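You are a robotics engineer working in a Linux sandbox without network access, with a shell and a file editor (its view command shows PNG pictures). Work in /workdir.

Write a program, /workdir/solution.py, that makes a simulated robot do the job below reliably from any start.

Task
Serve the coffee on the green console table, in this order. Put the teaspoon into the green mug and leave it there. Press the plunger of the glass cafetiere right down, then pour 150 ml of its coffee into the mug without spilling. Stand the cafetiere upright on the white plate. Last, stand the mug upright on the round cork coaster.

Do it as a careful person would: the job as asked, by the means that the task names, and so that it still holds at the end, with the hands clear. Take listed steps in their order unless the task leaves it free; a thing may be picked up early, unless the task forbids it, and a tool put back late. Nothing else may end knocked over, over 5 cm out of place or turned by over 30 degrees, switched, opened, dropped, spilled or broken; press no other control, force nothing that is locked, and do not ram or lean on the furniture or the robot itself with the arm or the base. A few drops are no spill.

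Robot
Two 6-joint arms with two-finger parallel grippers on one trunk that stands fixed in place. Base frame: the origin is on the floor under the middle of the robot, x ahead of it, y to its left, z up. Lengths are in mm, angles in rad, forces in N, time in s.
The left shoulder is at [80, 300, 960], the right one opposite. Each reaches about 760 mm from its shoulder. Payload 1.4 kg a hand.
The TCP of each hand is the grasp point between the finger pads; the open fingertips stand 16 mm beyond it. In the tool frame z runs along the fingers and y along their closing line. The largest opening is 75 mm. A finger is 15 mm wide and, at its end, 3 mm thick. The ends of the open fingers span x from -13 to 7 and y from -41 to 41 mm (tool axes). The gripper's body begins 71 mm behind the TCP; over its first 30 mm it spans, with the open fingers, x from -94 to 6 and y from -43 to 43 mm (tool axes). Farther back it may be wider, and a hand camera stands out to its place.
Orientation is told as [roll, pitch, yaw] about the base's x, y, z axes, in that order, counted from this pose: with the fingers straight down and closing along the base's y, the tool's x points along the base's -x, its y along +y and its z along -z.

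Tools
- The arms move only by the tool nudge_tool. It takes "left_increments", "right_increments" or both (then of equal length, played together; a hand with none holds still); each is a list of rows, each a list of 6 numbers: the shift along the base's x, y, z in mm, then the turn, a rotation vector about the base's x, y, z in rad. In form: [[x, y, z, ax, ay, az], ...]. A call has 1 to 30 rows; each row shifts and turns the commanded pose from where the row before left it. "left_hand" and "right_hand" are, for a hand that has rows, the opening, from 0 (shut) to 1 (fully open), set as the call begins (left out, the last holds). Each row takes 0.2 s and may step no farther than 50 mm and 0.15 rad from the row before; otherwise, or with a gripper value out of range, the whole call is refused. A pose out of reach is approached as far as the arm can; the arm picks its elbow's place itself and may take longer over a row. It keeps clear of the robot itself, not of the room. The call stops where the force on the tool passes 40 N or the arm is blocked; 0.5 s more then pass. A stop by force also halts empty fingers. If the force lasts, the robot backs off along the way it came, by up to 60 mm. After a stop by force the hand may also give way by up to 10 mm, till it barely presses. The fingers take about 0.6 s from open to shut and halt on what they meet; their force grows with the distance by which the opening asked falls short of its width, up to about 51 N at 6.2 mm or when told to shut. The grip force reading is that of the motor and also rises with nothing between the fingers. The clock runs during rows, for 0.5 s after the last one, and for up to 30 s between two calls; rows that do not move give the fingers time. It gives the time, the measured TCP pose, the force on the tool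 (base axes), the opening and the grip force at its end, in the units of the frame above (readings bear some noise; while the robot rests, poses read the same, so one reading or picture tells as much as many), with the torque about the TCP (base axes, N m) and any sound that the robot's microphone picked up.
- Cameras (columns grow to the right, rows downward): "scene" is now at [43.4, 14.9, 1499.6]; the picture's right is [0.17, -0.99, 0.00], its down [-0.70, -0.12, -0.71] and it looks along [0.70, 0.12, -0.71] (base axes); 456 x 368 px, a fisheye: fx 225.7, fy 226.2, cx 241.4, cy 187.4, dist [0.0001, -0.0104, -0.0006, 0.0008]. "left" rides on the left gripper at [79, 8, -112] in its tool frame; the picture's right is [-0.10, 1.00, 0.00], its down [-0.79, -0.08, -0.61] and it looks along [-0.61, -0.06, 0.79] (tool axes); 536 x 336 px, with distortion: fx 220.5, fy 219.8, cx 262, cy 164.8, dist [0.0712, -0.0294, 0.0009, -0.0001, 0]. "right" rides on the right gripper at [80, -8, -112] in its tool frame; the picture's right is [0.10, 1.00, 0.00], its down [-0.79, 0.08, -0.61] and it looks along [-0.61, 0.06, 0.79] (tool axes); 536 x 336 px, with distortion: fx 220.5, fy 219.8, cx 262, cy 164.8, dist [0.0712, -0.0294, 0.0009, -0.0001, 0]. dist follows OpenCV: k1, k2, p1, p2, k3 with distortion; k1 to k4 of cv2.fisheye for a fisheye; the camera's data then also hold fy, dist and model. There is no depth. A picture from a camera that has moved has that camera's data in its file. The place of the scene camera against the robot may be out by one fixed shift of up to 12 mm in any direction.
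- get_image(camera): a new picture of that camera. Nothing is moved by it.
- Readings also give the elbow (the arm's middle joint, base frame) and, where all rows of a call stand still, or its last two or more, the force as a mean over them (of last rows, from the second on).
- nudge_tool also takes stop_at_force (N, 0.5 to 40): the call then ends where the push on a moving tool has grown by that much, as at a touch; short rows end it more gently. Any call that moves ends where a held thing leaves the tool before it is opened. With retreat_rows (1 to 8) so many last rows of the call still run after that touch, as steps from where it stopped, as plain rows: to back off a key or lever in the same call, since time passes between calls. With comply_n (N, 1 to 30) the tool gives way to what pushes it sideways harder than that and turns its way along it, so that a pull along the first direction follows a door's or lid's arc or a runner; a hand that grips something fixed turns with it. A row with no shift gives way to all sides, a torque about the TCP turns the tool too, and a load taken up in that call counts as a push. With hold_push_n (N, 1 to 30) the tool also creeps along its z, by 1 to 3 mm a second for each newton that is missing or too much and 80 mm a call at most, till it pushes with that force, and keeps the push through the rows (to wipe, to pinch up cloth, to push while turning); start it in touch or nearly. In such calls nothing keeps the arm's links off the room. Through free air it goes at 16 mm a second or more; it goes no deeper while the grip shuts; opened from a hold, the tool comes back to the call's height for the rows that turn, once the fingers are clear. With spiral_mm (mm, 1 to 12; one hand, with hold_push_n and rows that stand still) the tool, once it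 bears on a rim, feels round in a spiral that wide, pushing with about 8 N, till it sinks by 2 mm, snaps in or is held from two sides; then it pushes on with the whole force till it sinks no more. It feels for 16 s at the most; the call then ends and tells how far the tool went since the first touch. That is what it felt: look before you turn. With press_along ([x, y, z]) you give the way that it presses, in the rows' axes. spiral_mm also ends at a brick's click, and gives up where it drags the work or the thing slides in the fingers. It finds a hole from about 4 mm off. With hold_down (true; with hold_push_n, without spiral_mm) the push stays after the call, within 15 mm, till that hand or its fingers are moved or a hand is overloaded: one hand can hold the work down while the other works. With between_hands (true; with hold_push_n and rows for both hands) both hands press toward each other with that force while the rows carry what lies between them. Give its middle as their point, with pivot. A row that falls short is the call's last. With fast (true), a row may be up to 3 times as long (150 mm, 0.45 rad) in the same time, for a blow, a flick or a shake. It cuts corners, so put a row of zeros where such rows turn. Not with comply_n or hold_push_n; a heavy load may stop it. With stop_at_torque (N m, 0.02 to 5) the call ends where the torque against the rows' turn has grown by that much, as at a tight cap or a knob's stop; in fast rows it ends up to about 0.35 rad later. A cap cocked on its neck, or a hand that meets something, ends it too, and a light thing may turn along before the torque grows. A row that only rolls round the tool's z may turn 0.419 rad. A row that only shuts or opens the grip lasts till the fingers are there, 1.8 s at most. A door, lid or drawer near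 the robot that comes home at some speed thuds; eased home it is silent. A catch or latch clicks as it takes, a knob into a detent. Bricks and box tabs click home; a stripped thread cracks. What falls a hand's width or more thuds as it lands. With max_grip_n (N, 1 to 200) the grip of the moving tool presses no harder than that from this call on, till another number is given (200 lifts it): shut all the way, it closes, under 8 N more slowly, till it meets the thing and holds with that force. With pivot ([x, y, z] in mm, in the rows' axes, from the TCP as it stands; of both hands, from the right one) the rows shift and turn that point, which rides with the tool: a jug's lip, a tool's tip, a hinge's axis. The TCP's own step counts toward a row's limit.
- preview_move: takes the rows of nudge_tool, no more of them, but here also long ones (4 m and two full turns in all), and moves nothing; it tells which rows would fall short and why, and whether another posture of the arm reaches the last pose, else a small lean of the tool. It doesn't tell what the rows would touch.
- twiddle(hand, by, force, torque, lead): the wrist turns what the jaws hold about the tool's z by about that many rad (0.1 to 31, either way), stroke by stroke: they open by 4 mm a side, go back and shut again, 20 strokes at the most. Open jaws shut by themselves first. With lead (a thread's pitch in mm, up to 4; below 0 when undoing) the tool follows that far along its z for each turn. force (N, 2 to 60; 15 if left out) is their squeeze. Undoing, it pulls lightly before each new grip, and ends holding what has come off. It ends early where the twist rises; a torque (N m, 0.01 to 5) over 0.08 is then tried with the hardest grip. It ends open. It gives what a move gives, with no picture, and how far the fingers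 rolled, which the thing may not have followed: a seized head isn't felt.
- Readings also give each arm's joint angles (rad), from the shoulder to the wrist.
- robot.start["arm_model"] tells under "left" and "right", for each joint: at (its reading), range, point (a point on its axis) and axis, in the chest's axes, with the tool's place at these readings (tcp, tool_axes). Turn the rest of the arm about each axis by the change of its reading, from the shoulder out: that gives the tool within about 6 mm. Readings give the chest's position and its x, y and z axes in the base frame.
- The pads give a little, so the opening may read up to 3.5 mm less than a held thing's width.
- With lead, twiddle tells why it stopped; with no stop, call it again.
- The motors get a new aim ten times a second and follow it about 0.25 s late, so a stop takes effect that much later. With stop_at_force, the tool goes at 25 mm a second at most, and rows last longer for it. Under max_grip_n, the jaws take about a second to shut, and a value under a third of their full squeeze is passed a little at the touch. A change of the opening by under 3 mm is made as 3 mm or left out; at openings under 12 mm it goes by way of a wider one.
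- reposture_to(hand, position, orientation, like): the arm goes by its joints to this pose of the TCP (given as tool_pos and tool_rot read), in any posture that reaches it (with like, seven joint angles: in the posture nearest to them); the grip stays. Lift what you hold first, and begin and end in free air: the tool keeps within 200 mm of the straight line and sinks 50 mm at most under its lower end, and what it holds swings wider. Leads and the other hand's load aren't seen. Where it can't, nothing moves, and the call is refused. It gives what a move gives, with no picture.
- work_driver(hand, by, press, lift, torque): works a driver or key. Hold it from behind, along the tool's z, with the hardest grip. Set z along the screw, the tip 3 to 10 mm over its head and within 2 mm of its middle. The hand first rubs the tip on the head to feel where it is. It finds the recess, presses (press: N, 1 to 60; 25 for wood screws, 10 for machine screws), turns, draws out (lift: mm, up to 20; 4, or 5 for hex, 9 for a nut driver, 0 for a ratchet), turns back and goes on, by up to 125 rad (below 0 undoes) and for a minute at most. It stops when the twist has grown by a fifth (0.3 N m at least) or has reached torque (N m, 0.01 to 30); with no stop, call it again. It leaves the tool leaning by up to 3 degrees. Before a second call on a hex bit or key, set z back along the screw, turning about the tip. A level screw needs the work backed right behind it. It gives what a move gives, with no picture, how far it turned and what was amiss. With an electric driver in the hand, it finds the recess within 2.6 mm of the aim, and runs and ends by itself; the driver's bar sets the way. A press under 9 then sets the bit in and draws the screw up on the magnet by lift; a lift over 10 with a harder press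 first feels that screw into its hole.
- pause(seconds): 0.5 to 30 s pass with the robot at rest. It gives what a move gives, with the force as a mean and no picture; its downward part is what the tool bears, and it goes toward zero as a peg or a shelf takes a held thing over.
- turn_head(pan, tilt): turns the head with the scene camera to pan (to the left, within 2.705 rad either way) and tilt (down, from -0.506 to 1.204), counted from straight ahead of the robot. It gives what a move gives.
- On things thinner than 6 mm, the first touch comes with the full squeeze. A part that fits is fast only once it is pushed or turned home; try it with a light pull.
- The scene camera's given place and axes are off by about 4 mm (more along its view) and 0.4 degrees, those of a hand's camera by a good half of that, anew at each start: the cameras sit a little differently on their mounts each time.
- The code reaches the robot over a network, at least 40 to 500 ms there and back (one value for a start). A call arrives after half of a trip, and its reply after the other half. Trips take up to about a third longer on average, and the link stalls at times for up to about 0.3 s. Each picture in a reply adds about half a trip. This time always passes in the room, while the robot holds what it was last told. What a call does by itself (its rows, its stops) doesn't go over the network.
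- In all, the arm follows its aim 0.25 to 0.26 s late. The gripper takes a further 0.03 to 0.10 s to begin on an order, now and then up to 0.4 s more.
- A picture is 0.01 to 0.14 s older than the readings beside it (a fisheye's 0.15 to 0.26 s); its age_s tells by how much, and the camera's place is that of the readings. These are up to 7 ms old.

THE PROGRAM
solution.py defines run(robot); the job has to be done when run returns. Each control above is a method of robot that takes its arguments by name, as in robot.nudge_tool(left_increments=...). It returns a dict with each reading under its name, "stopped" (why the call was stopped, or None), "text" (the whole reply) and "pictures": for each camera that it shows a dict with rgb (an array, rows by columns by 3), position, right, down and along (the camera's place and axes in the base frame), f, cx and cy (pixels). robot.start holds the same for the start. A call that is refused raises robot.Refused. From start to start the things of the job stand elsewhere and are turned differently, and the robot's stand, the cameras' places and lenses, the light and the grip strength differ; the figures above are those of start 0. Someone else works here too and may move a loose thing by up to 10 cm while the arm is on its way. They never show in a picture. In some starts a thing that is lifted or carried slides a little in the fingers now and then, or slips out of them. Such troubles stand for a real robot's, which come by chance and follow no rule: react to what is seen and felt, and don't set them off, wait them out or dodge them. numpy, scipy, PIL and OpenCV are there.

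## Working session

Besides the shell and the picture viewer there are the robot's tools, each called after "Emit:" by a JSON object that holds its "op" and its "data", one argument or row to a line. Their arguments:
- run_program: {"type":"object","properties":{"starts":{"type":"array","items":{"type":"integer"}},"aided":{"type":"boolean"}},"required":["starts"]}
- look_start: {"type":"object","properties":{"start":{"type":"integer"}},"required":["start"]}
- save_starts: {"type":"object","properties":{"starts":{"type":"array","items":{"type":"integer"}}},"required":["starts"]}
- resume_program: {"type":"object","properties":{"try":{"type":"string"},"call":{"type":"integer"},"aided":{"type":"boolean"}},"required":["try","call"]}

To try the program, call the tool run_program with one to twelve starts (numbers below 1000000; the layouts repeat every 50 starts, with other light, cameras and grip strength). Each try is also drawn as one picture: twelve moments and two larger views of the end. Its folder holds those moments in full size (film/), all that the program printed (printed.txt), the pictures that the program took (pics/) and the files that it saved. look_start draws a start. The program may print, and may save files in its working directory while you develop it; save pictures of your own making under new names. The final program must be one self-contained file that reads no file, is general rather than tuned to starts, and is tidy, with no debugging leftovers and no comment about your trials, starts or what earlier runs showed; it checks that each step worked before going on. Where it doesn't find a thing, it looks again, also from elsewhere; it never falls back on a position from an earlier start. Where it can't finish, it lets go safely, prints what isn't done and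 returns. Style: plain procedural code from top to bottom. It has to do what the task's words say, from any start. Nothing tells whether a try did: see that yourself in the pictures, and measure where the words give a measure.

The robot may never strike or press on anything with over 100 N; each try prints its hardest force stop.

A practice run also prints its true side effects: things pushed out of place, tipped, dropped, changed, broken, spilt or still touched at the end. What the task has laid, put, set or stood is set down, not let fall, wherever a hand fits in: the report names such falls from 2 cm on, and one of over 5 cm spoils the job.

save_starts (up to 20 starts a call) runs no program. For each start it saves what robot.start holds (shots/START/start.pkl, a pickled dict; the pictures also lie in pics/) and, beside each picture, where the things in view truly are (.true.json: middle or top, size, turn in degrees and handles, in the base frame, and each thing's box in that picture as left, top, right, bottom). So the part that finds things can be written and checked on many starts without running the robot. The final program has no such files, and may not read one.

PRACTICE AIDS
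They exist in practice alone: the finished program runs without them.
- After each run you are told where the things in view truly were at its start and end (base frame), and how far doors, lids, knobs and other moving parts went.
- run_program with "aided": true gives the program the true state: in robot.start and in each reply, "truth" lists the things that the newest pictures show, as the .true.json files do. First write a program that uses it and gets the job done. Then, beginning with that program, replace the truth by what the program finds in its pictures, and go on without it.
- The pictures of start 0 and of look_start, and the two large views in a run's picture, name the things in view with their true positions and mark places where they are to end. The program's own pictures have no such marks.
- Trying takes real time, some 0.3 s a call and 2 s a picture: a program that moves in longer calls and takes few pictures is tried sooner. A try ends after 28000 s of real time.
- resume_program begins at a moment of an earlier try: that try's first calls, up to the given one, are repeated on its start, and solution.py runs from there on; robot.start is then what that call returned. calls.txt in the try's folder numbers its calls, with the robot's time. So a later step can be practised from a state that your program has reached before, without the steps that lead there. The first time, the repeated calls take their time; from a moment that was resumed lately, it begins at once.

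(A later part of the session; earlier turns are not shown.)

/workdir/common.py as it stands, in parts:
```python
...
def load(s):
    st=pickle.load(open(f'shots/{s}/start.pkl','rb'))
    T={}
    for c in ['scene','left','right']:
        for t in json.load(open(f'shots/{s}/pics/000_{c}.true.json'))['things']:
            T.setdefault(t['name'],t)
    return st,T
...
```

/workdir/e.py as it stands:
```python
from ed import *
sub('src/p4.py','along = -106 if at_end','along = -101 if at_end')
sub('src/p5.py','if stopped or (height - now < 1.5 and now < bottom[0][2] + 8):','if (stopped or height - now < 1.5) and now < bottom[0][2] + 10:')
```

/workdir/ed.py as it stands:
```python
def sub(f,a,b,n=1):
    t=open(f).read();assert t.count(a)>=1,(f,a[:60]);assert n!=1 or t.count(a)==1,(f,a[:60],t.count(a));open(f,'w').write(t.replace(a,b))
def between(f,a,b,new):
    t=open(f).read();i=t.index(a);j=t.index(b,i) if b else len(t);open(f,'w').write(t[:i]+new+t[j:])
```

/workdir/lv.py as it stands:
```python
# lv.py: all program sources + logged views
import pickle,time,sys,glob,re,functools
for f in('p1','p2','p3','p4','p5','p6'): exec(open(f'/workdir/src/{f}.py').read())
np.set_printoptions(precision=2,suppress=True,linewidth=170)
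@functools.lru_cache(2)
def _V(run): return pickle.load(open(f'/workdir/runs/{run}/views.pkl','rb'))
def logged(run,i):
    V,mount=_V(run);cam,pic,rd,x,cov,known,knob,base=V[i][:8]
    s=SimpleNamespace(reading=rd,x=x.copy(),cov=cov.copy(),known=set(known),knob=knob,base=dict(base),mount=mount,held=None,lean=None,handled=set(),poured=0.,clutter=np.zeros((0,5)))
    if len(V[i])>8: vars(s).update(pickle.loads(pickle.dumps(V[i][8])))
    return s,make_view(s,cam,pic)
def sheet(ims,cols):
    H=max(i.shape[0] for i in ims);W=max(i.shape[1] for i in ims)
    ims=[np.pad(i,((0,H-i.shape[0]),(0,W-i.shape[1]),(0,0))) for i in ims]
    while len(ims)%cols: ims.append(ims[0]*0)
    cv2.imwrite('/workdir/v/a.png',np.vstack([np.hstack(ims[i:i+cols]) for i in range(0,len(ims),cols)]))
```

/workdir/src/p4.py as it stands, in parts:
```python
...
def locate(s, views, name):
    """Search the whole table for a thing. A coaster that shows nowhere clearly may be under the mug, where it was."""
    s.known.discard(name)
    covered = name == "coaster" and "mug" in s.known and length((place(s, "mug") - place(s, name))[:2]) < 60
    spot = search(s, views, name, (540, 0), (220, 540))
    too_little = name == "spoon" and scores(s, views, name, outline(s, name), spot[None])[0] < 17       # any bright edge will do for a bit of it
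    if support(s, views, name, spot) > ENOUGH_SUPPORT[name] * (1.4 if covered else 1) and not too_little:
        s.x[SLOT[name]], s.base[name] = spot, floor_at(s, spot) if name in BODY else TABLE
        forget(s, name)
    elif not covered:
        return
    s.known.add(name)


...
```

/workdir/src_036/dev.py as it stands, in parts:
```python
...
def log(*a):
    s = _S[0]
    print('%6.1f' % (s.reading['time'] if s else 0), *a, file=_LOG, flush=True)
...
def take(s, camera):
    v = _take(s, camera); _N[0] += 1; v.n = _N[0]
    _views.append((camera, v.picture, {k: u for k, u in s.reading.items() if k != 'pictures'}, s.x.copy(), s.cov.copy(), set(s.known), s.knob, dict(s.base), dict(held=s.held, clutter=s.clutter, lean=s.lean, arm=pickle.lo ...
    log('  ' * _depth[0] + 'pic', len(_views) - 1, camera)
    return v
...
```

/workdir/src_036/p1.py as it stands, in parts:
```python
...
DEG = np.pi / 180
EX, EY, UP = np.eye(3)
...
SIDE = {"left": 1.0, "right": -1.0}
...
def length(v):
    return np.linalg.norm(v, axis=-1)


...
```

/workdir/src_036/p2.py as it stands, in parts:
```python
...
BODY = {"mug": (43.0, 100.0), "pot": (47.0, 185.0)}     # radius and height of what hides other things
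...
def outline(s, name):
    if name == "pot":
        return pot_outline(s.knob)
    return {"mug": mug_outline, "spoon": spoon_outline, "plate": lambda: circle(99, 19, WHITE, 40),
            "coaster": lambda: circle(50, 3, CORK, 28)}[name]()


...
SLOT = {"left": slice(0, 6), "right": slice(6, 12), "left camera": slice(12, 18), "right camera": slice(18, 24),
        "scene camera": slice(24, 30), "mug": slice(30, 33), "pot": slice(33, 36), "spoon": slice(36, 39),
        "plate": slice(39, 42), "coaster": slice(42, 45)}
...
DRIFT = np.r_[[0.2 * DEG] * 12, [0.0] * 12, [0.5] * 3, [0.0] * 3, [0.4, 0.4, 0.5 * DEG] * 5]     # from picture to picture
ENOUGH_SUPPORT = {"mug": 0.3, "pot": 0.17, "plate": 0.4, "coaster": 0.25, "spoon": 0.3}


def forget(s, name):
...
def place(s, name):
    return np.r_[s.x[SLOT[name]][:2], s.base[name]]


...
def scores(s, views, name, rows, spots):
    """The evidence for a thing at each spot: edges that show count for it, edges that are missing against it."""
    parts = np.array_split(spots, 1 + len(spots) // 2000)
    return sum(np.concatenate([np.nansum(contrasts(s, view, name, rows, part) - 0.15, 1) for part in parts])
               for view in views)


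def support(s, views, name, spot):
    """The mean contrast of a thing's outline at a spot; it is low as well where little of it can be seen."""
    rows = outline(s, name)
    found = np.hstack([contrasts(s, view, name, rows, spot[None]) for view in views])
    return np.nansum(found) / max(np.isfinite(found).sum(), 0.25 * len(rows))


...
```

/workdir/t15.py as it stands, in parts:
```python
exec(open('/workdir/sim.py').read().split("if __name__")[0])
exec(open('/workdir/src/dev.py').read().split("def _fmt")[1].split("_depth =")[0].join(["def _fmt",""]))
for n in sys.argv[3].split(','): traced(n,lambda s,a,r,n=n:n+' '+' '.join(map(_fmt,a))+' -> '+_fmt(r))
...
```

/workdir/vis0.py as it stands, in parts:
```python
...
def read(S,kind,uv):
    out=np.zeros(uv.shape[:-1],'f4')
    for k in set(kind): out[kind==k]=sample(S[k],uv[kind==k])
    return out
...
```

Emit:
{"op": "run_program", "data": {
  "starts": [110,106,115,116,117,118,120,121,122,127,128,129]
}}

```text
start 110: the simulator could not run this start; take another

start 106: the simulator could not run this start; take another

start 115: the program ran to its end; ended at 386 s after 180 calls; force stops 0; side effects: none; picture: runs/037_start115/film.png
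truly, at the start (base frame, mm): teaspoon middle [414.0, 142.0, 919.0], turned -81.0 degrees; green mug middle [546.0, 78.0, 962.0], turned 94.0 degrees; cafetiere plunger middle [618.0, -58.0, 1115.0], slid to 0.2 (shut 0.0, open 118.0); cafetiere middle [591.0, -66.0, 996.0], turned -164.0 degrees; side plate middle [465.0, -255.0, 922.0], turned 89.0 degrees; coaster middle [599.0, 255.0, 915.0], turned -176.0 degrees; right console drawer middle [547.0, -457.0, 808.0], slid to 0.0 (shut 0.0, open 270.0); left console drawer middle [547.0, 176.0, 808.0], slid to 0.0 (shut 0.0, open 270.0); middle console drawer middle [547.0, -140.0, 808.0], slid to 0.0 (shut 0.0, open 270.0); blender dial middle [641.0, -568.0, 986.0], turned to 0.0 degrees (shut 0.0, open 90.0); colander middle [590.0, 195.0, 604.0], turned -145.0 degrees; mixing bowl middle [590.0, 195.0, 578.0], turned -180.0 degrees
truly, at the end (base frame, mm): teaspoon middle [604.0, 254.0, 982.0], turned -150.0 degrees; green mug middle [590.0, 276.0, 968.0], turned 97.0 degrees; cafetiere plunger middle [468.0, -259.0, 1004.0], slid to 118.0 (shut 0.0, open 118.0); cafetiere middle [491.0, -275.0, 1002.0], turned -34.0 degrees; side plate middle [465.0, -255.0, 922.0], turned 89.0 degrees; coaster middle [599.0, 255.0, 915.0], turned -176.0 degrees; cafetiere lid middle [468.0, -259.0, 1100.0], turned -34.0 degrees; right console drawer middle [547.0, -457.0, 808.0], slid to 0.0 (shut 0.0, open 270.0); blender dial middle [641.0, -568.0, 986.0], turned to 0.0 degrees (shut 0.0, open 90.0); black cookbook middle [732.0, -400.0, 1058.0], turned -180.0 degrees; grey cookbook middle [730.0, -440.0, 1054.0], turned -180.0 degrees; red cookbook middle [734.0, -360.0, 1051.0], turned -180.0 degrees; white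 cookbook middle [737.0, -326.0, 1041.0], turned -180.0 degrees; cream cookbook middle [738.0, -299.0, 1039.0], turned -180.0 degrees; left console drawer middle [547.0, 176.0, 808.0], slid to 0.0 (shut 0.0, open 270.0)
truly, parts that move: cafetiere plunger slides from 0 (shut) to 118 (open) mm: 0.2 at the start, 0.2 to 118 on the way, 118 at the end; right console drawer slides from 0 (shut) to 270 (open) mm: 0 at the start, 0 to 0 on the way, 0 at the end; left console drawer slides from 0 (shut) to 270 (open) mm: 0 at the start, 0 to 0 on the way, 0 at the end; middle console drawer slides from 0 (shut) to 270 (open) mm: 0 at the start, 0 to 0 on the way, 0 at the end; blender dial turns from 0 (shut) to 90 (open) degrees: 0 at the start, 0 to 0 on the way, 0 at the end

start 116: the program ran to its end; ended at 416 s after 190 calls; force stops 0; side effects: none; picture: runs/037_start116/film.png
truly, at the start (base frame, mm): teaspoon middle [476.0, 57.0, 919.0], turned -93.0 degrees; green mug middle [612.0, 97.0, 962.0], turned -111.0 degrees; cafetiere plunger middle [528.0, -98.0, 1115.0], slid to 0.2 (shut 0.0, open 118.0); cafetiere middle [555.0, -103.0, 996.0], turned -11.0 degrees; side plate middle [536.0, -376.0, 922.0], turned 94.0 degrees; coaster middle [553.0, 246.0, 915.0], turned -99.0 degrees; middle console drawer middle [597.0, -190.0, 808.0], slid to 0.0 (shut 0.0, open 270.0); left console drawer middle [597.0, 126.0, 808.0], slid to 0.0 (shut 0.0, open 270.0); cafetiere lid middle [528.0, -98.0, 1094.0], turned -11.0 degrees; right console drawer middle [597.0, -507.0, 808.0], slid to 0.0 (shut 0.0, open 270.0)
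truly, at the end (base frame, mm): teaspoon middle [565.0, 235.0, 985.0], turned 171.0 degrees; green mug middle [533.0, 245.0, 968.0], turned -176.0 degrees; cafetiere plunger middle [538.0, -377.0, 1004.0], slid to 118.0 (shut 0.0, open 118.0); cafetiere middle [559.0, -395.0, 1002.0], turned -43.0 degrees; side plate middle [536.0, -376.0, 922.0], turned 94.0 degrees; coaster middle [553.0, 246.0, 915.0], turned -99.0 degrees; cafetiere lid middle [538.0, -377.0, 1100.0], turned -43.0 degrees; right console drawer middle [597.0, -507.0, 808.0], slid to 0.0 (shut 0.0, open 270.0)
truly, parts that move: cafetiere plunger slides from 0 (shut) to 118 (open) mm: 0.2 at the start, 0.2 to 118 on the way, 118 at the end; middle console drawer slides from 0 (shut) to 270 (open) mm: 0 at the start, 0 to 0 on the way, 0 at the end; left console drawer slides from 0 (shut) to 270 (open) mm: 0 at the start, 0 to 0 on the way, 0 at the end; right console drawer slides from 0 (shut) to 270 (open) mm: 0 at the start, 0 to 0 on the way, 0 at the end; blender dial turns from 0 (shut) to 90 (open) degrees: 0 at the start, 0 to 0 on the way, 0 at the end; blender rotor turns from 0 (shut) to 360 (open) degrees: -0 at the start, -0 to -0 on the way, -0 at the end

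start 117: the program ran to its end; ended at 448 s after 233 calls; force stops 0; side effects: none; picture: runs/037_start117/film.png
truly, at the start (base frame, mm): teaspoon middle [468.0, 68.0, 919.0], turned 83.0 degrees; green mug middle [619.0, 97.0, 962.0], turned 148.0 degrees; cafetiere plunger middle [588.0, -69.0, 1115.0], slid to 0.2 (shut 0.0, open 118.0); cafetiere middle [561.0, -74.0, 996.0], turned -170.0 degrees; side plate middle [554.0, -293.0, 922.0], turned 82.0 degrees; coaster middle [533.0, 296.0, 915.0], turned 51.0 degrees; left console drawer middle [597.0, 176.0, 808.0], slid to 0.0 (shut 0.0, open 270.0); right console drawer middle [597.0, -457.0, 808.0], slid to 0.0 (shut 0.0, open 270.0); middle console drawer middle [597.0, -140.0, 808.0], slid to 0.0 (shut 0.0, open 270.0); cafetiere lid middle [588.0, -69.0, 1094.0], turned -170.0 degrees
truly, at the end (base frame, mm): teaspoon middle [536.0, 296.0, 981.0], turned -178.0 degrees; green mug middle [515.0, 309.0, 968.0], turned 136.0 degrees; cafetiere plunger middle [558.0, -298.0, 1004.0], slid to 118.0 (shut 0.0, open 118.0); cafetiere middle [581.0, -315.0, 1002.0], turned -36.0 degrees; side plate middle [554.0, -293.0, 922.0], turned 82.0 degrees; coaster middle [533.0, 296.0, 915.0], turned 51.0 degrees; cafetiere lid middle [558.0, -298.0, 1100.0], turned -36.0 degrees; right console drawer middle [597.0, -457.0, 808.0], slid to 0.0 (shut 0.0, open 270.0); blender dial middle [691.0, -568.0, 986.0], turned to 0.0 degrees (shut 0.0, open 90.0)
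truly, parts that move: cafetiere plunger slides from 0 (shut) to 118 (open) mm: 0.2 at the start, 0.2 to 118 on the way, 118 at the end; left console drawer slides from 0 (shut) to 270 (open) mm: 0 at the start, 0 to 0 on the way, 0 at the end; right console drawer slides from 0 (shut) to 270 (open) mm: 0 at the start, 0 to 0 on the way, 0 at the end; middle console drawer slides from 0 (shut) to 270 (open) mm: 0 at the start, 0 to 0 on the way, 0 at the end; blender dial turns from 0 (shut) to 90 (open) degrees: 0 at the start, 0 to 0 on the way, 0 at the end; blender rotor turns from 0 (shut) to 360 (open) degrees: -0 at the start, -0 to -0 on the way, -0 at the end

start 118: the program did not end by itself; ended at 317 s after 178 calls; force stops 0; side effects: green mug is still touched; picture: runs/037_start118/film.png
truly, at the start (base frame, mm): teaspoon middle [430.0, 80.0, 919.0], turned -90.0 degrees; green mug middle [517.0, 129.0, 962.0], turned 73.0 degrees; cafetiere plunger middle [565.0, -66.0, 1115.0], slid to 0.2 (shut 0.0, open 118.0); cafetiere middle [590.0, -53.0, 996.0], turned 27.0 degrees; side plate middle [470.0, -277.0, 922.0], turned -88.0 degrees; coaster middle [515.0, 285.0, 915.0], turned 172.0 degrees; right console drawer middle [547.0, -457.0, 808.0], slid to 0.0 (shut 0.0, open 270.0); left console drawer middle [547.0, 176.0, 808.0], slid to 0.0 (shut 0.0, open 270.0); middle console drawer middle [547.0, -140.0, 808.0], slid to 0.0 (shut 0.0, open 270.0); blender dial middle [641.0, -568.0, 986.0], turned to 0.0 degrees (shut 0.0, open 90.0); colander middle [590.0, 195.0, 604.0], turned -145.0 degrees; mixing bowl middle [590.0, 195.0, 578.0], turned -180.0 degrees
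truly, at the end (base frame, mm): teaspoon middle [529.0, 166.0, 997.0], turned -172.0 degrees; green mug middle [522.0, 190.0, 982.0], turned 68.0 degrees; cafetiere plunger middle [472.0, -276.0, 1004.0], slid to 118.0 (shut 0.0, open 118.0); cafetiere middle [494.0, -293.0, 1002.0], turned -37.0 degrees; side plate middle [470.0, -277.0, 922.0], turned -87.0 degrees; coaster middle [515.0, 285.0, 915.0], turned 172.0 degrees; cafetiere lid middle [472.0, -276.0, 1100.0], turned -37.0 degrees; left console drawer middle [547.0, 176.0, 808.0], slid to 0.0 (shut 0.0, open 270.0); egg middle [735.0, -3.0, 968.0], turned 180.0 degrees; egg rack middle [762.0, 25.0, 933.0], turned -180.0 degrees; egg middle [735.0, -58.0, 968.0], turned 180.0 degrees; middle console drawer middle [547.0, -140.0, 808.0], slid to 0.0 (shut 0.0, open 270.0); egg middle [789.0, -58.0, 968.0], turned -180.0 degrees; right console drawer middle [547.0, -457.0, 808.0], slid to 0.0 (shut 0.0, open 270.0); egg middle [789.0, -113.0, 968.0], turned -180.0 degrees; blender dial middle [641.0, -568.0, 986.0], turned to 0.0 degrees (shut 0.0, open 90.0)
truly, parts that move: cafetiere plunger slides from 0 (shut) to 118 (open) mm: 0.2 at the start, 0.2 to 118 on the way, 118 at the end; right console drawer slides from 0 (shut) to 270 (open) mm: 0 at the start, 0 to 0 on the way, 0 at the end; left console drawer slides from 0 (shut) to 270 (open) mm: 0 at the start, 0 to 0 on the way, 0 at the end; middle console drawer slides from 0 (shut) to 270 (open) mm: 0 at the start, 0 to 0 on the way, 0 at the end; blender dial turns from 0 (shut) to 90 (open) degrees: 0 at the start, 0 to 0 on the way, 0 at the end; blender rotor turns from 0 (shut) to 360 (open) degrees: -0 at the start, -0 to -0 on the way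, -0 at the end

start 120: the program ran to its end; ended at 542 s after 253 calls; force stops 0; side effects: none; picture: runs/037_start120/film.png
truly, at the start (base frame, mm): teaspoon middle [459.0, 59.0, 919.0], turned -96.0 degrees; green mug middle [640.0, 141.0, 962.0], turned 53.0 degrees; cafetiere plunger middle [546.0, -63.0, 1115.0], slid to 0.2 (shut 0.0, open 118.0); cafetiere middle [544.0, -35.0, 996.0], turned 93.0 degrees; side plate middle [539.0, -238.0, 922.0], turned -178.0 degrees; coaster middle [522.0, 289.0, 915.0], turned -173.0 degrees; left console drawer middle [597.0, 226.0, 808.0], slid to 0.0 (shut 0.0, open 270.0); right console drawer middle [597.0, -407.0, 808.0], slid to 0.0 (shut 0.0, open 270.0); fork middle [648.0, 227.0, 798.0], turned -180.0 degrees; middle console drawer middle [597.0, -90.0, 808.0], slid to 0.0 (shut 0.0, open 270.0); cafetiere lid middle [546.0, -63.0, 1094.0], turned 93.0 degrees; colander middle [640.0, 245.0, 604.0], turned -145.0 degrees
truly, at the end (base frame, mm): teaspoon middle [538.0, 284.0, 985.0], turned -179.0 degrees; green mug middle [532.0, 303.0, 968.0], turned 55.0 degrees; cafetiere plunger middle [538.0, -242.0, 1004.0], slid to 118.0 (shut 0.0, open 118.0); cafetiere middle [561.0, -258.0, 1002.0], turned -35.0 degrees; side plate middle [539.0, -238.0, 922.0], turned -178.0 degrees; coaster middle [522.0, 289.0, 915.0], turned -173.0 degrees; cafetiere lid middle [538.0, -242.0, 1100.0], turned -34.0 degrees; right console drawer middle [597.0, -407.0, 808.0], slid to 0.0 (shut 0.0, open 270.0); blender dial middle [691.0, -518.0, 986.0], turned to 0.0 degrees (shut 0.0, open 90.0); left console drawer middle [597.0, 226.0, 808.0], slid to 0.0 (shut 0.0, open 270.0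)
truly, parts that move: cafetiere plunger slides from 0 (shut) to 118 (open) mm: 0.2 at the start, 0.2 to 118 on the way, 118 at the end; left console drawer slides from 0 (shut) to 270 (open) mm: 0 at the start, 0 to 0 on the way, 0 at the end; right console drawer slides from 0 (shut) to 270 (open) mm: 0 at the start, 0 to 0 on the way, 0 at the end; middle console drawer slides from 0 (shut) to 270 (open) mm: 0 at the start, 0 to 0 on the way, 0 at the end; blender dial turns from 0 (shut) to 90 (open) degrees: 0 at the start, 0 to 0 on the way, 0 at the end; blender rotor turns from 0 (shut) to 360 (open) degrees: -0 at the start, -0 to -0 on the way, -0 at the end

start 121: the program ran to its end; ended at 491 s after 226 calls; force stops 0; side effects: none; picture: runs/037_start121/film.png
truly, at the start (base frame, mm): teaspoon middle [491.0, 168.0, 919.0], turned 87.0 degrees; green mug middle [576.0, 114.0, 962.0], turned -97.0 degrees; cafetiere plunger middle [629.0, -17.0, 1115.0], slid to 0.2 (shut 0.0, open 118.0); cafetiere middle [657.0, -17.0, 996.0], turned 0.0 degrees; side plate middle [542.0, -344.0, 922.0], turned -99.0 degrees; coaster middle [520.0, 378.0, 915.0], turned 175.0 degrees; left console drawer middle [597.0, 226.0, 808.0], slid to 0.0 (shut 0.0, open 270.0); right console drawer middle [597.0, -407.0, 808.0], slid to 0.0 (shut 0.0, open 270.0); fork middle [648.0, 227.0, 798.0], turned -180.0 degrees; middle console drawer middle [597.0, -90.0, 808.0], slid to 0.0 (shut 0.0, open 270.0); colander middle [640.0, 245.0, 604.0], turned -145.0 degrees
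truly, at the end (base frame, mm): teaspoon middle [512.0, 388.0, 982.0], turned -87.0 degrees; green mug middle [534.0, 374.0, 968.0], turned -17.0 degrees; cafetiere plunger middle [546.0, -348.0, 1004.0], slid to 118.0 (shut 0.0, open 118.0); cafetiere middle [566.0, -367.0, 1002.0], turned -44.0 degrees; side plate middle [542.0, -344.0, 922.0], turned -99.0 degrees; coaster middle [520.0, 378.0, 915.0], turned 175.0 degrees; cafetiere lid middle [546.0, -348.0, 1100.0], turned -45.0 degrees; right console drawer middle [597.0, -407.0, 808.0], slid to 0.0 (shut 0.0, open 270.0); blender dial middle [691.0, -518.0, 986.0], turned to 0.0 degrees (shut 0.0, open 90.0); left console drawer middle [597.0, 226.0, 808.0], slid to 0.0 (shut 0.0, open 270.0)
truly, parts that move: cafetiere plunger slides from 0 (shut) to 118 (open) mm: 0.2 at the start, 0.2 to 118 on the way, 118 at the end; left console drawer slides from 0 (shut) to 270 (open) mm: 0 at the start, 0 to 0 on the way, 0 at the end; right console drawer slides from 0 (shut) to 270 (open) mm: 0 at the start, 0 to 0 on the way, 0 at the end; middle console drawer slides from 0 (shut) to 270 (open) mm: 0 at the start, 0 to 0 on the way, 0 at the end; blender dial turns from 0 (shut) to 90 (open) degrees: 0 at the start, 0 to 0 on the way, 0 at the end; blender rotor turns from 0 (shut) to 360 (open) degrees: -0 at the start, -0 to -0 on the way, -0 at the end

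start 122: the program ran to its end; ended at 426 s after 210 calls; force stops 0; side effects: none; picture: runs/037_start122/film.png
truly, at the start (base frame, mm): teaspoon middle [430.0, 80.0, 919.0], turned -90.0 degrees; green mug middle [638.0, 123.0, 962.0], turned 81.0 degrees; cafetiere plunger middle [536.0, -88.0, 1115.0], slid to 0.2 (shut 0.0, open 118.0); cafetiere middle [564.0, -85.0, 996.0], turned 6.0 degrees; side plate middle [502.0, -282.0, 922.0], turned -99.0 degrees; coaster middle [469.0, 385.0, 915.0], turned -95.0 degrees; left console drawer middle [547.0, 176.0, 808.0], slid to 0.0 (shut 0.0, open 270.0); middle console drawer middle [547.0, -140.0, 808.0], slid to 0.0 (shut 0.0, open 270.0); right console drawer middle [547.0, -457.0, 808.0], slid to 0.0 (shut 0.0, open 270.0); cafetiere lid middle [536.0, -88.0, 1094.0], turned 6.0 degrees; colander middle [590.0, 195.0, 604.0], turned -145.0 degrees; mixing bowl middle [590.0, 195.0, 578.0], turned -180.0 degrees; blender dial middle [641.0, -568.0, 986.0], turned to 0.0 degrees (shut 0.0, open 90.0)
truly, at the end (base frame, mm): teaspoon middle [485.0, 397.0, 986.0], turned -133.0 degrees; green mug middle [478.0, 405.0, 968.0], turned 71.0 degrees; cafetiere plunger middle [500.0, -279.0, 1004.0], slid to 118.0 (shut 0.0, open 118.0); cafetiere middle [520.0, -298.0, 1002.0], turned -42.0 degrees; side plate middle [502.0, -282.0, 922.0], turned -99.0 degrees; coaster middle [469.0, 385.0, 915.0], turned -95.0 degrees; cafetiere lid middle [500.0, -279.0, 1100.0], turned -42.0 degrees; right console drawer middle [547.0, -457.0, 808.0], slid to 0.0 (shut 0.0, open 270.0); blender dial middle [641.0, -568.0, 986.0], turned to 0.0 degrees (shut 0.0, open 90.0); left console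 drawer middle [547.0, 176.0, 808.0], slid to 0.0 (shut 0.0, open 270.0); grey cookbook middle [730.0, -440.0, 1054.0], turned -180.0 degrees; black cookbook middle [732.0, -400.0, 1058.0], turned -180.0 degrees
truly, parts that move: cafetiere plunger slides from 0 (shut) to 118 (open) mm: 0.2 at the start, 0.2 to 118 on the way, 118 at the end; left console drawer slides from 0 (shut) to 270 (open) mm: 0 at the start, 0 to 0 on the way, 0 at the end; middle console drawer slides from 0 (shut) to 270 (open) mm: 0 at the start, 0 to 0 on the way, 0 at the end; right console drawer slides from 0 (shut) to 270 (open) mm: 0 at the start, 0 to 0 on the way, 0 at the end; blender dial turns from 0 (shut) to 90 (open) degrees: 0 at the start, 0 to 0 on the way, 0 at the end; blender rotor turns from 0 (shut) to 360 (open) degrees: -0 at the start, -0 to -0 on the way, -0 at the end

start 127: the program did not end by itself; ended at 274 s after 162 calls; force stops 0; side effects: green mug is still touched; picture: runs/037_start127/film.png
truly, at the start (base frame, mm): teaspoon middle [380.0, 216.0, 919.0], turned -109.0 degrees; green mug middle [522.0, 137.0, 962.0], turned -48.0 degrees; cafetiere plunger middle [470.0, 0.0, 1115.0], slid to 0.2 (shut 0.0, open 118.0); cafetiere middle [470.0, -28.0, 996.0], turned -90.0 degrees; side plate middle [442.0, -253.0, 922.0], turned -92.0 degrees; coaster middle [521.0, 341.0, 915.0], turned -173.0 degrees; left console drawer middle [497.0, 226.0, 808.0], slid to 0.0 (shut 0.0, open 270.0); cafetiere lid middle [470.0, 0.0, 1094.0], turned -90.0 degrees; right console drawer middle [497.0, -407.0, 808.0], slid to 0.0 (shut 0.0, open 270.0); blender dial middle [591.0, -518.0, 986.0], turned to 0.0 degrees (shut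 0.0, open 90.0)
truly, at the end (base frame, mm): teaspoon middle [411.0, 147.0, 978.0], turned -99.0 degrees; green mug middle [426.0, 143.0, 963.0], turned 22.0 degrees; cafetiere plunger middle [441.0, -250.0, 1004.0], slid to 118.0 (shut 0.0, open 118.0); cafetiere middle [463.0, -268.0, 1002.0], turned -41.0 degrees; side plate middle [442.0, -253.0, 922.0], turned -92.0 degrees; coaster middle [521.0, 341.0, 915.0], turned -173.0 degrees; cafetiere lid middle [441.0, -250.0, 1100.0], turned -41.0 degrees; left console drawer middle [497.0, 226.0, 808.0], slid to 0.0 (shut 0.0, open 270.0); middle console drawer middle [497.0, -90.0, 808.0], slid to 0.0 (shut 0.0, open 270.0); egg middle [685.0, 47.0, 968.0], turned 180.0 degrees; egg middle [685.0, -8.0, 968.0], turned 180.0 degrees; egg rack middle [712.0, 75.0, 933.0], turned -180.0 degrees; blender dial middle [591.0, -518.0, 986.0], turned to 0.0 degrees (shut 0.0, open 90.0); right console drawer middle [497.0, -407.0, 808.0], slid to 0.0 (shut 0.0, open 270.0); egg middle [739.0, -8.0, 968.0], turned -180.0 degrees; egg middle [739.0, -63.0, 968.0], turned -180.0 degrees
truly, parts that move: cafetiere plunger slides from 0 (shut) to 118 (open) mm: 0.2 at the start, 0.2 to 118 on the way, 118 at the end; left console drawer slides from 0 (shut) to 270 (open) mm: 0 at the start, 0 to 0 on the way, 0 at the end; right console drawer slides from 0 (shut) to 270 (open) mm: 0 at the start, 0 to 0 on the way, 0 at the end; blender dial turns from 0 (shut) to 90 (open) degrees: 0 at the start, 0 to 0 on the way, 0 at the end; blender rotor turns from 0 (shut) to 360 (open) degrees: -0 at the start, -0 to -0 on the way, -0 at the end; middle console drawer slides from 0 (shut) to 270 (open) mm: 0 at the start, 0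 to 0 on the way, 0 at the end

start 128: the program ran to its end; ended at 778 s after 324 calls; force stops 0; side effects: none; picture: runs/037_start128/film.png
truly, at the start (base frame, mm): teaspoon middle [418.0, 149.0, 919.0], turned 81.0 degrees; green mug middle [537.0, 46.0, 962.0], turned 46.0 degrees; cafetiere plunger middle [553.0, -112.0, 1115.0], slid to 0.2 (shut 0.0, open 118.0); cafetiere middle [579.0, -121.0, 996.0], turned -18.0 degrees; side plate middle [496.0, -393.0, 922.0], turned -169.0 degrees; coaster middle [576.0, 256.0, 915.0], turned -44.0 degrees; middle console drawer middle [547.0, -190.0, 808.0], slid to 0.0 (shut 0.0, open 270.0); left console drawer middle [547.0, 126.0, 808.0], slid to 0.0 (shut 0.0, open 270.0); right console drawer middle [547.0, -507.0, 808.0], slid to 0.0 (shut 0.0, open 270.0); cafetiere lid middle [553.0, -112.0, 1094.0], turned -18.0 degrees; colander middle [590.0, 145.0, 604.0], turned -145.0 degrees; mixing bowl middle [590.0, 145.0, 578.0], turned -180.0 degrees
truly, at the end (base frame, mm): teaspoon middle [511.0, 54.0, 976.0], turned -177.0 degrees; green mug middle [516.0, 70.0, 962.0], turned 46.0 degrees; cafetiere plunger middle [498.0, -394.0, 1004.0], slid to 118.0 (shut 0.0, open 118.0); cafetiere middle [515.0, -415.0, 1002.0], turned -51.0 degrees; side plate middle [496.0, -393.0, 922.0], turned -169.0 degrees; coaster middle [576.0, 256.0, 915.0], turned -44.0 degrees; cafetiere lid middle [498.0, -394.0, 1100.0], turned -51.0 degrees; right console drawer middle [547.0, -507.0, 808.0], slid to 0.0 (shut 0.0, open 270.0); blender dial middle [641.0, -618.0, 986.0], turned to 0.0 degrees (shut 0.0, open 90.0); black cookbook middle [732.0, -450.0, 1058.0], turned -180.0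 degrees; red cookbook middle [734.0, -410.0, 1051.0], turned -180.0 degrees; grey cookbook middle [730.0, -490.0, 1054.0], turned -180.0 degrees; white cookbook middle [737.0, -376.0, 1041.0], turned -180.0 degrees; middle console drawer middle [547.0, -190.0, 808.0], slid to 0.0 (shut 0.0, open 270.0); cream cookbook middle [738.0, -349.0, 1039.0], turned -180.0 degrees
truly, parts that move: cafetiere plunger slides from 0 (shut) to 118 (open) mm: 0.2 at the start, 0.2 to 118 on the way, 118 at the end; middle console drawer slides from 0 (shut) to 270 (open) mm: 0 at the start, 0 to 0 on the way, 0 at the end; left console drawer slides from 0 (shut) to 270 (open) mm: 0 at the start, 0 to 0 on the way, 0 at the end; right console drawer slides from 0 (shut) to 270 (open) mm: 0 at the start, 0 to 0 on the way, 0 at the end; blender dial turns from 0 (shut) to 90 (open) degrees: 0 at the start, 0 to 0 on the way, 0 at the end; blender rotor turns from 0 (shut) to 360 (open) degrees: -0 at the start, -0 to -0 on the way, -0 at the end
Not done: the mug is not on the coaster.

start 129: the simulator could not run this start; take another
```

```bash
cd /workdir; ls -d runs/037*; for s in 118 127 110 106 129; do echo == $s; ls runs/037_start$s 2>/dev/null | tr '\n' ' '; cat runs/037_start$s/printed.txt 2>/dev/null | tail -5; tail -6 runs/037_start$s/log.txt 2>/dev/null| cut -c1-200; tail -2 runs/037_start$s/calls.txt 2>/dev/null | cut -c1-250; done; free -m; df -h /workdir | tail -1; du -sh runs
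```

```text
runs/037_start106
runs/037_start110
runs/037_start115
runs/037_start116
runs/037_start117
runs/037_start118
runs/037_start120
runs/037_start121
runs/037_start122
runs/037_start127
runs/037_start128
runs/037_start129
== 118
calls.txt film film.png log.txt pics printed.txt snap_1.pkl snap_2.pkl snap_3.pkl snap_4.pkl snap_5.pkl snap_6.pkl snap_7.pkl solution.py  313.2   -> lift_mug True
 313.2   stand_on left coaster _
 315.2     . l 6 <[ 503.  136. 1026.] h-19 p48 r9> err [ 1.3 -0.3 -5.1] [ 0.4  0.5 -0.1] lag 46 F [5.9, -2.3, -3.1] gap 6.3 51.1 w5.0  
 315.2     sits_firmly left
 315.2       mug_slid left
 315.2         pic 79 left
177 315.2 s nudge_tool
178 317.1 s get_image
== 127
calls.txt film film.png log.txt pics printed.txt snap_1.pkl snap_2.pkl snap_3.pkl snap_4.pkl snap_5.pkl snap_6.pkl solution.py  266.6       -> measure True
 266.6     -> close_in True
 269.7     . l 4 <[ 391.  105. 1023.] h-25 p48 r0> err [-1.6  2.7 -1.3] [ 0.1  0.2 -0.1] lag 5 F [0.4, -0.6, 2.6] gap 36.1 0.0 w0.0  
 271.0     . l 3 <[ 407.   98. 1004.] h-25 p48 r0> err [-1.5  1.8  0.4] [0.1 0.2 0. ] lag 6 F [-1.3, -0.4, 1.6] gap 36.1 0.1 w0.0  
 271.0     set_fingers left 0
 274.0     -> set_fingers 7.00
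161 271.0 s nudge_tool
162 274.0 s nudge_tool
== 110
log.txt pics printed.txt snap_1.pkl snap_2.pkl snap_3.pkl snap_4.pkl snap_5.pkl snap_6.pkl solution.py  300.3       pic 77 left
 300.3       pic 78 right
 300.3     -> has_moved False
 300.3     set_down left [416.2 346.7   1.1]
 300.3       mug_slid left
 300.3         pic 79 left
== 106
log.txt pics printed.txt snap_1.pkl snap_2.pkl snap_3.pkl snap_4.pkl snap_5.pkl snap_6.pkl solution.py  302.2 travel left <[ 310.  410. 1100.] h-25 p38 r0> gap=0
 307.9   . l 22 <[ 310.  410. 1100.] h-25 p38 r-0> err [-2.4 -2.5 -6.9] [ 0.2  1.2 -0.1] lag 6 F [3.9, 1.8, 3.1] gap 0.0 35.9 w0.0  
 307.9 pic 78 scene
 307.9 pic 79 left
 307.9 pic 80 right
 307.9 locate _ mug
== 129
log.txt pics printed.txt snap_1.pkl snap_2.pkl snap_3.pkl snap_4.pkl snap_5.pkl snap_6.pkl solution.py  306.4 locate _ mug
 306.4 locate _ coaster
 306.4 refine scene coa [-0.8  0.1 -0. ]/0.61 mug [2.5 1.5 0.2]/0.45 pla [-0.2 -0.1 -0. ]/0.82 pot [-0.1 -0.  -0.1]/0.47 
 306.4 refine left coa [-1.3  0.4 -0. ]/0.22 mug [ 1.4 -1.6  2.7]/0.32 pla [ 0.2  0.  -0. ]/0.60 pot [ 0.2 -0.   0.2]/0.38 [-0.8  1.1 -1.7 -0.4 -3.1  0.1]
 306.4 refine right coa [-0.1 -0.5 -0. ]/-0.11 mug [-0.3  0.3  0.2]/0.47 pla [ 0.  -0.3 -0. ]/0.78 pot [-0.2 -0.2 -0.1]/0.48 [ 0.5 -0.8  0.4 -3.1  0.5 -3.5]
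 306.4 locate _ mug
               total        used        free      shared  buff/cache   available
Mem:            3984         319        3692          13         193        3664
Swap:              0           0           0
/dev/vda        252G   18G   64G  23% /
16G	runs
```

```bash
cd /workdir; grep -v "refine\|pic \|locate\|travel\|set_fingers\|undisturbed$\|measure _" runs/037_start128/log.txt | awk '/-> pour_coffee True/{f=1} f' | cut -c1-175 | head -70
```

```text
 276.3 -> pour_coffee True
 282.7   . l 27 <[ 310.  410. 1100.] h-25 p38 r-0> err [-2.4 -1.5 -6.6] [ 0.4  1.3 -0.4] lag 6 F [2.8, 0.4, 0.6] gap 0.0 44.7 w0.0  
 287.2   . r 18 <[ 310. -410. 1100.] h25 p38 r0> err [ 1.7 -1.4 -0.8] [-0.1  0.  -0.3] lag 3 F [-0.2, -3.2, 2.9] gap 0.0 31.9 w0.0  
 287.2 AT coaster [573.2 252.6  -4. ] mug [521.   29.1  44.2] plate [ 493.  -396.5   -2.7] pot [ 495.5 -397.1  -49.5] knob 209.0 lean -37 ml 153
 287.2 SNAP 5 calls 157
 287.2 pot_onto_plate
 287.2 -> pot_onto_plate True
 287.2 AT coaster [573.5 252.6  -4. ] mug [521.4  28.6  45.1] plate [ 493.2 -396.9   -2.8] pot [ 495.3 -397.4  -49.6] knob 209.0 lean -37 ml 153
 287.2 SNAP 6 calls 160
 287.2 pot_onto_plate
 287.2 -> pot_onto_plate True
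 287.2 mug_onto_coaster
 287.2   lift_mug <[-39. -10.  92.] h-76 p48 r-0>
 287.2     close_in left mug <[-39. -10.  92.] h-76 p48 r-0> _ 36.00
 301.4         . l 33 <[ 473.   10. 1077.] h-30 p48 r0> err [-0.5 -2.6 -1.7] [ 0.4  0.5 -0.1] lag 4 F [-0.5, 1.7, -0.4] gap 36.0 0.1 w0.0  
 301.4       -> undisturbed True
 301.4       -> measure True
 301.4     -> close_in True
 307.2     . l 4 <[ 485.    4. 1023.] h-31 p48 r0> err [-0.7 -1.1 -9.3] [ 0.9  1.2 -0.6] lag 4 F [6.2, -4.2, 3.2] gap 36.0 0.1 w0.0  
 308.5     . l 1 <[ 485.    4. 1023.] h-31 p48 r0> err [-0.6 -0.6 -8. ] [ 0.5  1.  -0.1] lag 14 F [5.7, -3.9, 1.8] gap 36.0 0.1 w0.0  
 309.8     . l 1 <[ 485.    4. 1023.] h-31 p48 r0> err [-0.9  0.4 -1.4] [-0.1  0.2 -0.1] lag 12 F [4.2, -3.9, 1.5] gap 36.0 0.0 w0.0  
 311.4     . l 3 <[ 499.   -5. 1004.] h-31 p48 r0> err [ 0.4 -0.4  6.9] [-0.4 -0.9 -0.1] lag 7 F [-7.2, 5.5, -2.4] gap 36.0 0.0 w0.0  
 315.6     . l 5 <[ 499.   -5. 1024.] h-24 p48 r9> err [-2.4  0.9  3.8] [-0.1  0.  -0.1] lag 40 F [-6.4, 4.7, -9.1] gap 4.8 60.0 w4.9  
 315.6   -> lift_mug True
 315.6   stand_on left coaster _
 318.4     . l 8 <[ 525.  107. 1026.] h-24 p48 r9> err [-2.4  1.  -2.3] [ 0.6  0.6 -0.2] lag 50 F [11.4, -5.9, -0.2] gap 4.8 60.0 w4.9  
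 318.4     sits_firmly left
 318.4       mug_slid left
 318.4       -> mug_slid 4.74
 318.4     -> sits_firmly True
 351.6     . l 7 <[ 550.  215. 1031.] h-24 p48 r9> err [-4.1  1.   2.4] [0.6 0.3 0.1] lag 44 F [-1.3, -1.2, -4.9] gap 3.4 60.4 w4.9  
 353.1     . l 1 <[ 550.  215. 1031.] h-24 p48 r9> err [-2.  -0.3  2.1] [ 0.2  0.1 -0.1] lag 46 F [-4.5, 1.0, -7.6] gap 3.4 60.4 w4.5  
 353.1     has_moved coaster
 353.1     -> has_moved False
 353.1     set_down left [573.6 252.7   0.8]
 353.1       mug_slid left
 353.1       -> mug_slid 9.08
 359.5       . l 9 <[ 546.  216. 1019.] h-31 p48 r-0> err [1.  3.6 4.2] [ 0.9 -1.   0.2] lag 4 F [-4.3, 0.1, -1.9] gap 3.4 60.1 w0.0  
 359.5     release left
 359.5       let_go left 36.00 [-15.   0. -65.]
 360.8         . l 1 <[ 546.  216. 1019.] h-31 p48 r-0> err [0.9 3.5 4.2] [ 0.8 -1.   0.1] lag 4 F [-3.9, 0.1, -2.6] gap 3.4 59.7 w0.0  
 365.1         . l 5 <[ 518.  232. 1077.] h-31 p48 r-0> err [ 0.8 -0.4  0.3] [ 0.4 -0.6 -0.4] lag 13 F [0.2, -0.3, -2.2] gap 36.3 0.0 w0.0  
 365.1 -> mug_onto_coaster False
 370.8   . l 22 <[ 310.  410. 1100.] h-25 p38 r-0> err [-1.5 -2.2 -5.9] [ 0.5  1.  -0.4] lag 5 F [1.5, 3.6, 3.6] gap 0.0 43.1 w0.0  
 370.8 AT coaster [ 423.7 -536.8   -0. ] mug [575.5 247.1  44.9] plate [ 492.2 -397.3   -2.9] pot [ 494.6 -397.5  -49.3] knob 209.0 lean -37 ml 153
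 370.8 SNAP 7 calls 187
 370.8 pot_onto_plate
 370.8 -> pot_onto_plate True
 370.8 mug_onto_coaster
 370.8   move_mug (0.92,<[-31. -26.  92.] h-51 p48 r-0>,[500.  108.    0.8])
 370.8     lift_mug <[-31. -26.  92.] h-51 p48 r-0>
 370.8       close_in left mug <[-31. -26.  92.] h-51 p48 r-0> _ 36.00
 393.8           . l 26 <[ 539.  210. 1077.] h-6 p48 r-0> err [-0.1 -2.6 -4.3] [-0.   0.9 -0.6] lag 6 F [-5.7, 1.7, -4.6] gap 36.0 0.1 w0.0  
 393.8         -> undisturbed True
 393.8         -> measure True
 393.8       -> close_in True
 398.9       . l 4 <[ 553.  209. 1023.] h-6 p48 r-0> err [-1.5 -1.4 -4.9] [ 0.   1.  -0.5] lag 4 F [0.3, -1.1, 3.4] gap 36.0 0.0 w0.0  
 400.2       . l 1 <[ 553.  209. 1023.] h-6 p48 r-0> err [-0.8 -0.4 -4.5] [-0.   0.7 -0.1] lag 8 F [7.3, -2.0, 2.9] gap 36.0 0.1 w0.0  
 401.5       . l 1 <[ 553.  209. 1023.] h-6 p48 r-0> err [-0.  -0.3 -4.1] [-0.1  0.4 -0. ] lag 10 F [2.9, -1.9, 1.9] gap 36.0 0.1 w0.0  
 402.8       . l 1 <[ 553.  209. 1023.] h-6 p48 r-0> err [-0.6 -0.1 -2.6] [0.  0.6 0.1] lag 15 F [3.6, -0.7, 0.0] gap 36.0 0.0 w0.0  
 404.5       . l 3 <[ 570.  207. 1004.] h-6 p48 r-0> err [ 0.9 -0.3  2.6] [-0.1 -0.5 -0.3] lag 6 F [-9.8, 0.7, -3.6] gap 36.0 0.1 w0.0  
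 408.6       . l 5 <[ 570.  207. 1024.] h1 p47 r9> err [-1.9  0.7 -0.8] [ 0.3  0.6 -0.2] lag 41 F [-7.8, 2.2, -10.2] gap 5.2 59.8 w4.9  
 408.6     -> lift_mug True
 412.8     . l 15 <[ 496.   68. 1024.] h1 p47 r9> err [-2.4 -1.2 -0.7] [-0.3  0.5 -0.2] lag 34 F [-5.7, 6.4, -10.0] gap 5.2 60.0 w4.9  
 412.8     set_down left [500.  108.    0.8]
 412.8       mug_slid left
 412.8       -> mug_slid -1.22
 416.9       . l 10 <[ 496.   62. 1003.] h-6 p48 r-0> err [-1.7  5.5 -0.3] [1.  0.2 0.4] lag 8 F [3.1, -2.7, 3.3] gap 5.2 60.3 w0.0  
 416.9     release left
 416.9       let_go left 36.00 [-15.   0. -65.]
```

```bash
cd /workdir; export OMP_NUM_THREADS=1 OPENBLAS_NUM_THREADS=1; python - <<'E'
t=open('src/dev.py').read()
t=t.replace("arm=pickle.loads(pickle.dumps(s.arm))","arm={h: SimpleNamespace(**{k: u for k, u in vars(s.arm[h]).items() if k != 'view'}) for h in SIDE}")
open('src/dev.py','w').write(t)
E
rm -f runs/037*/views.pkl.tmp; cat > t34.py <<'E'
exec(open("lv.py").read())
part=int(sys.argv[1])
F=sorted(glob.glob('runs/03[167]*/snap_*.pkl'),key=lambda f:(f.split('/')[1],int(f.split('_')[-1][:-4])))
last={f.split('/')[1]:f for f in F}
F=[f for f in F if f.endswith('snap_1.pkl') or f in last.values()][part::2]
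for f in F:
    try: s=SimpleNamespace(**pickle.load(open(f,'rb')))
    except Exception: continue
    if 'mug' not in s.known: continue
    o=[]
    for n in ('coaster','plate','mug','pot'):
        rw=outline(s,n); t=s.x[SLOT[n]].copy()
        xs=np.array(list(product(np.arange(320,761,5.),np.arange(-540,541,5.),[0.])))
        xs=xs[xs[:,0]<np.interp(xs[:,1],s.clutter[:,1],s.clutter[:,0])-45]; xs=xs[length(xs[:,:2]-t[:2])>70]
        xs=xs[np.argsort(-scores(s,s.views,n,rw[rw[:,11]>0][::2],xs))[:30]]
        if n in BODY: xs=(xs[:,None]+np.outer(np.arange(-180,180,10)*DEG,UP)).reshape(-1,3)
        sc=scores(s,s.views,n,rw,xs); p=xs[np.argmax(sc)]
        o.append((support(s,s.views,n,t),scores(s,s.views,n,rw,t[None])[0],support(s,s.views,n,p),sc.max(),support(s,s.views[:1],n,t)))
    print('end' if length((place(s,'mug')-place(s,'coaster'))[:2])<30 else 'sta',f[5:17],*np.ravel(o).round(2),flush=True)
E
(python t34.py 0 > v/c0.txt &) ; python t34.py 1 > v/c1.txt; sleep 15; python - <<'E'
import numpy as np
np.set_printoptions(precision=2,suppress=True,linewidth=200)
L=[l.split() for f in('v/c0.txt','v/c1.txt') for l in open(f)]
for k in('sta','end'):
    A=np.array([l[2:] for l in L if l[0]==k],float); print(k,len(A))
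    for i,n in enumerate(('coaster','plate','mug','pot')):
        B=np.sort(A[:,5*i:5*i+5],0)
        print(' ',n,'true sup',B[[0,1,2,len(B)//2],0],'sc',B[[0,1,2,len(B)//2],1],'scene only',B[:3,4],'| false sup',B[[-1,-2,-3,len(B)//2],2],'sc',B[[-1,-2,-3,len(B)//2],3])
E
```

```text
sta 47
  coaster true sup [0.19 0.53 0.55 0.73] sc [ 1.42 17.48 22.6  44.15] scene only [0.29 0.32 0.41] | false sup [0.25 0.24 0.23 0.17] sc [4.08 3.02 2.95 0.89]
  plate true sup [0.56 0.6  0.6  0.74] sc [25.98 34.23 37.76 65.45] scene only [0.7  0.72 0.73] | false sup [0.36 0.16 0.15 0.1 ] sc [ 2.35  0.4  -0.04 -2.55]
  mug true sup [0.34 0.37 0.4  0.5 ] sc [31.3  39.36 43.15 66.2 ] scene only [0.4  0.4  0.41] | false sup [0.23 0.21 0.21 0.15] sc [3.36 2.83 2.53 0.22]
  pot true sup [0.07 0.2  0.31 0.4 ] sc [-5.69  5.21 28.57 58.35] scene only [0.07 0.2  0.34] | false sup [0.18 0.18 0.18 0.14] sc [ 5.02  3.48  2.91 -0.05]
end 24
  coaster true sup [0.1  0.16 0.17 0.23] sc [-2.56  0.81  1.15  3.95] scene only [0.12 0.14 0.14] | false sup [0.28 0.21 0.21 0.15] sc [5.09 2.32 2.02 0.23]
  plate true sup [0.67 0.69 0.69 0.75] sc [49.8  51.59 51.64 57.11] scene only [0.67 0.73 0.73] | false sup [0.15 0.15 0.14 0.12] sc [-0.2  -0.22 -0.5  -1.61]
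  mug true sup [0.39 0.43 0.43 0.48] sc [48.67 53.35 54.16 68.95] scene only [0.4  0.43 0.44] | false sup [0.23 0.23 0.22 0.16] sc [3.98 3.31 3.28 1.03]
  pot true sup [0.4  0.41 0.41 0.48] sc [50.88 51.26 53.52 63.97] scene only [0.29 0.3  0.32] | false sup [0.19 0.18 0.18 0.16] sc [7.44 6.97 5.45 1.87]
```

```bash
cd /workdir; export OMP_NUM_THREADS=1 OPENBLAS_NUM_THREADS=1; cat > e3.py <<'E'
from ed import *
between('src/p4.py','    too_little = name == "spoon"','        s.x[SLOT[name]], s.base[name] = spot, floor_at','''    evidence = scores(s, views, name, outline(s, name), spot[None])[0]
    if support(s, views, name, spot) > ENOUGH_SUPPORT[name] and evidence > ENOUGH_EVIDENCE[name]:
''')
sub('src/p2.py','''"coaster": 0.25, "spoon": 0.3}
''','''"coaster": 0.25, "spoon": 0.3}
ENOUGH_EVIDENCE = {"mug": 10.0, "pot": 12.0, "plate": 10.0, "coaster": 10.0, "spoon": 17.0}
''')
E
PYTHONPATH=/workdir python e3.py; sed -n '/^def locate/,/^def has_gone/p' src/p4.py; cat > sm.sh <<'E'
#!/bin/bash
# one-line summary of a run's events
for r in "$@"; do echo -n "${r#runs/}: "; grep -v "refine\|pic " $r/log.txt | awk '
/-> (undisturbed|measure|close_in|sits_firmly|lift_mug|take_pot|pinch_spoon|take_knob|peep|twist_pot) False/{printf "!%s@%d ", $3, $1}
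/-> has_moved True/{printf "MOVED@%d ", $1}
/stopped|blocked/{ if ($2==".") printf "STOP(%s)@%d ", ($0 ~ /left the tool/ ? "left" : ($0 ~ /blocked/ ? "blocked" : "force")), $1}
/LIKE/{printf "L%s ", $3}
/-> mug_slid/{printf "m%d ", $4}
$2=="move_mug"{printf "mv "} $2=="twist_pot"{printf "tw "} $2=="lay_spoon"{printf "lay "} $2=="dip_spoon"{printf "dip "} $2=="draw_spoon"{printf "draw "} $2=="fill_mug"{printf "FILL "} $2=="push_home"{printf "push "}
/LEAN None/{printf "nolean "}
/thud|crack/{printf "thud@%d ", $1}
/ AT /{ml=$NF} END{print "ml" ml, "t" $1}'; done
E
chmod +x sm.sh; ./sm.sh runs/037*
```

```text
def locate(s, views, name):
    """Search the whole table for a thing. A coaster that shows nowhere clearly may be under the mug, where it was."""
    s.known.discard(name)
    covered = name == "coaster" and "mug" in s.known and length((place(s, "mug") - place(s, name))[:2]) < 60
    spot = search(s, views, name, (540, 0), (220, 540))
    evidence = scores(s, views, name, outline(s, name), spot[None])[0]
    if support(s, views, name, spot) > ENOUGH_SUPPORT[name] and evidence > ENOUGH_EVIDENCE[name]:
        s.x[SLOT[name]], s.base[name] = spot, floor_at(s, spot) if name in BODY else TABLE
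        forget(s, name)
    elif not covered:
        return
    s.known.add(name)


def has_gone(s, views, name, share):
037_start106: dip push STOP(blocked)@92 tw L0.79 FILL L0.84 L0.75 m-4 m-3 ml152 t307.9
037_start110: dip push tw L0.72 FILL L0.93 L0.58 m-1 ml158 t300.3
037_start115: dip push STOP(blocked)@96 tw L0.88 FILL L0.96 L0.96 m-2 m-2 ml148 t383.0
037_start116: dip push mv m2 tw L0.79 FILL L0.94 L0.78 m-2 m-2 ml165 t413.1
037_start117: dip STOP(left)@43 nolean nolean dip push STOP(blocked)@125 mv !lift_mug@167 mv m-4 tw L0.77 FILL L0.94 L0.83 m-4 m-3 ml147 t446.9
037_start118: dip push STOP(blocked)@87 tw tw L0.84 FILL L0.89 L0.87 ml162 t315.2
037_start120: dip push mv m0 tw STOP(left)@179 tw STOP(left)@214 tw STOP(left)@246 tw STOP(left)@282 tw L0.92 FILL L0.96 L0.96 m-2 m-4 ml147 t539.5
037_start121: STOP(left)@43 dip push STOP(blocked)@129 mv !lift_mug@171 mv m0 tw L0.93 FILL L0.91 L0.66 m-6 m-6 ml143 t488.8
037_start122: dip push mv m2 tw tw L0.76 FILL L0.89 L0.68 m0 m0 ml159 t424.3
037_start127: dip push mv m-1 L0.68 FILL L0.98 L0.62 ml149 t274.0
037_start128: dip push STOP(blocked)@94 tw L0.71 FILL L0.95 L0.58 m4 m9 mv m-1 mv m-10 mv STOP(left)@536 mv STOP(left)@609 !lift_mug@612 mv m-1 mv m0 mv m-2 ml153 t777.8
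037_start129: dip push STOP(blocked)@85 mv m-2 L0.76 FILL L0.95 L0.97 m-3 m-3 ml155 t306.4
```

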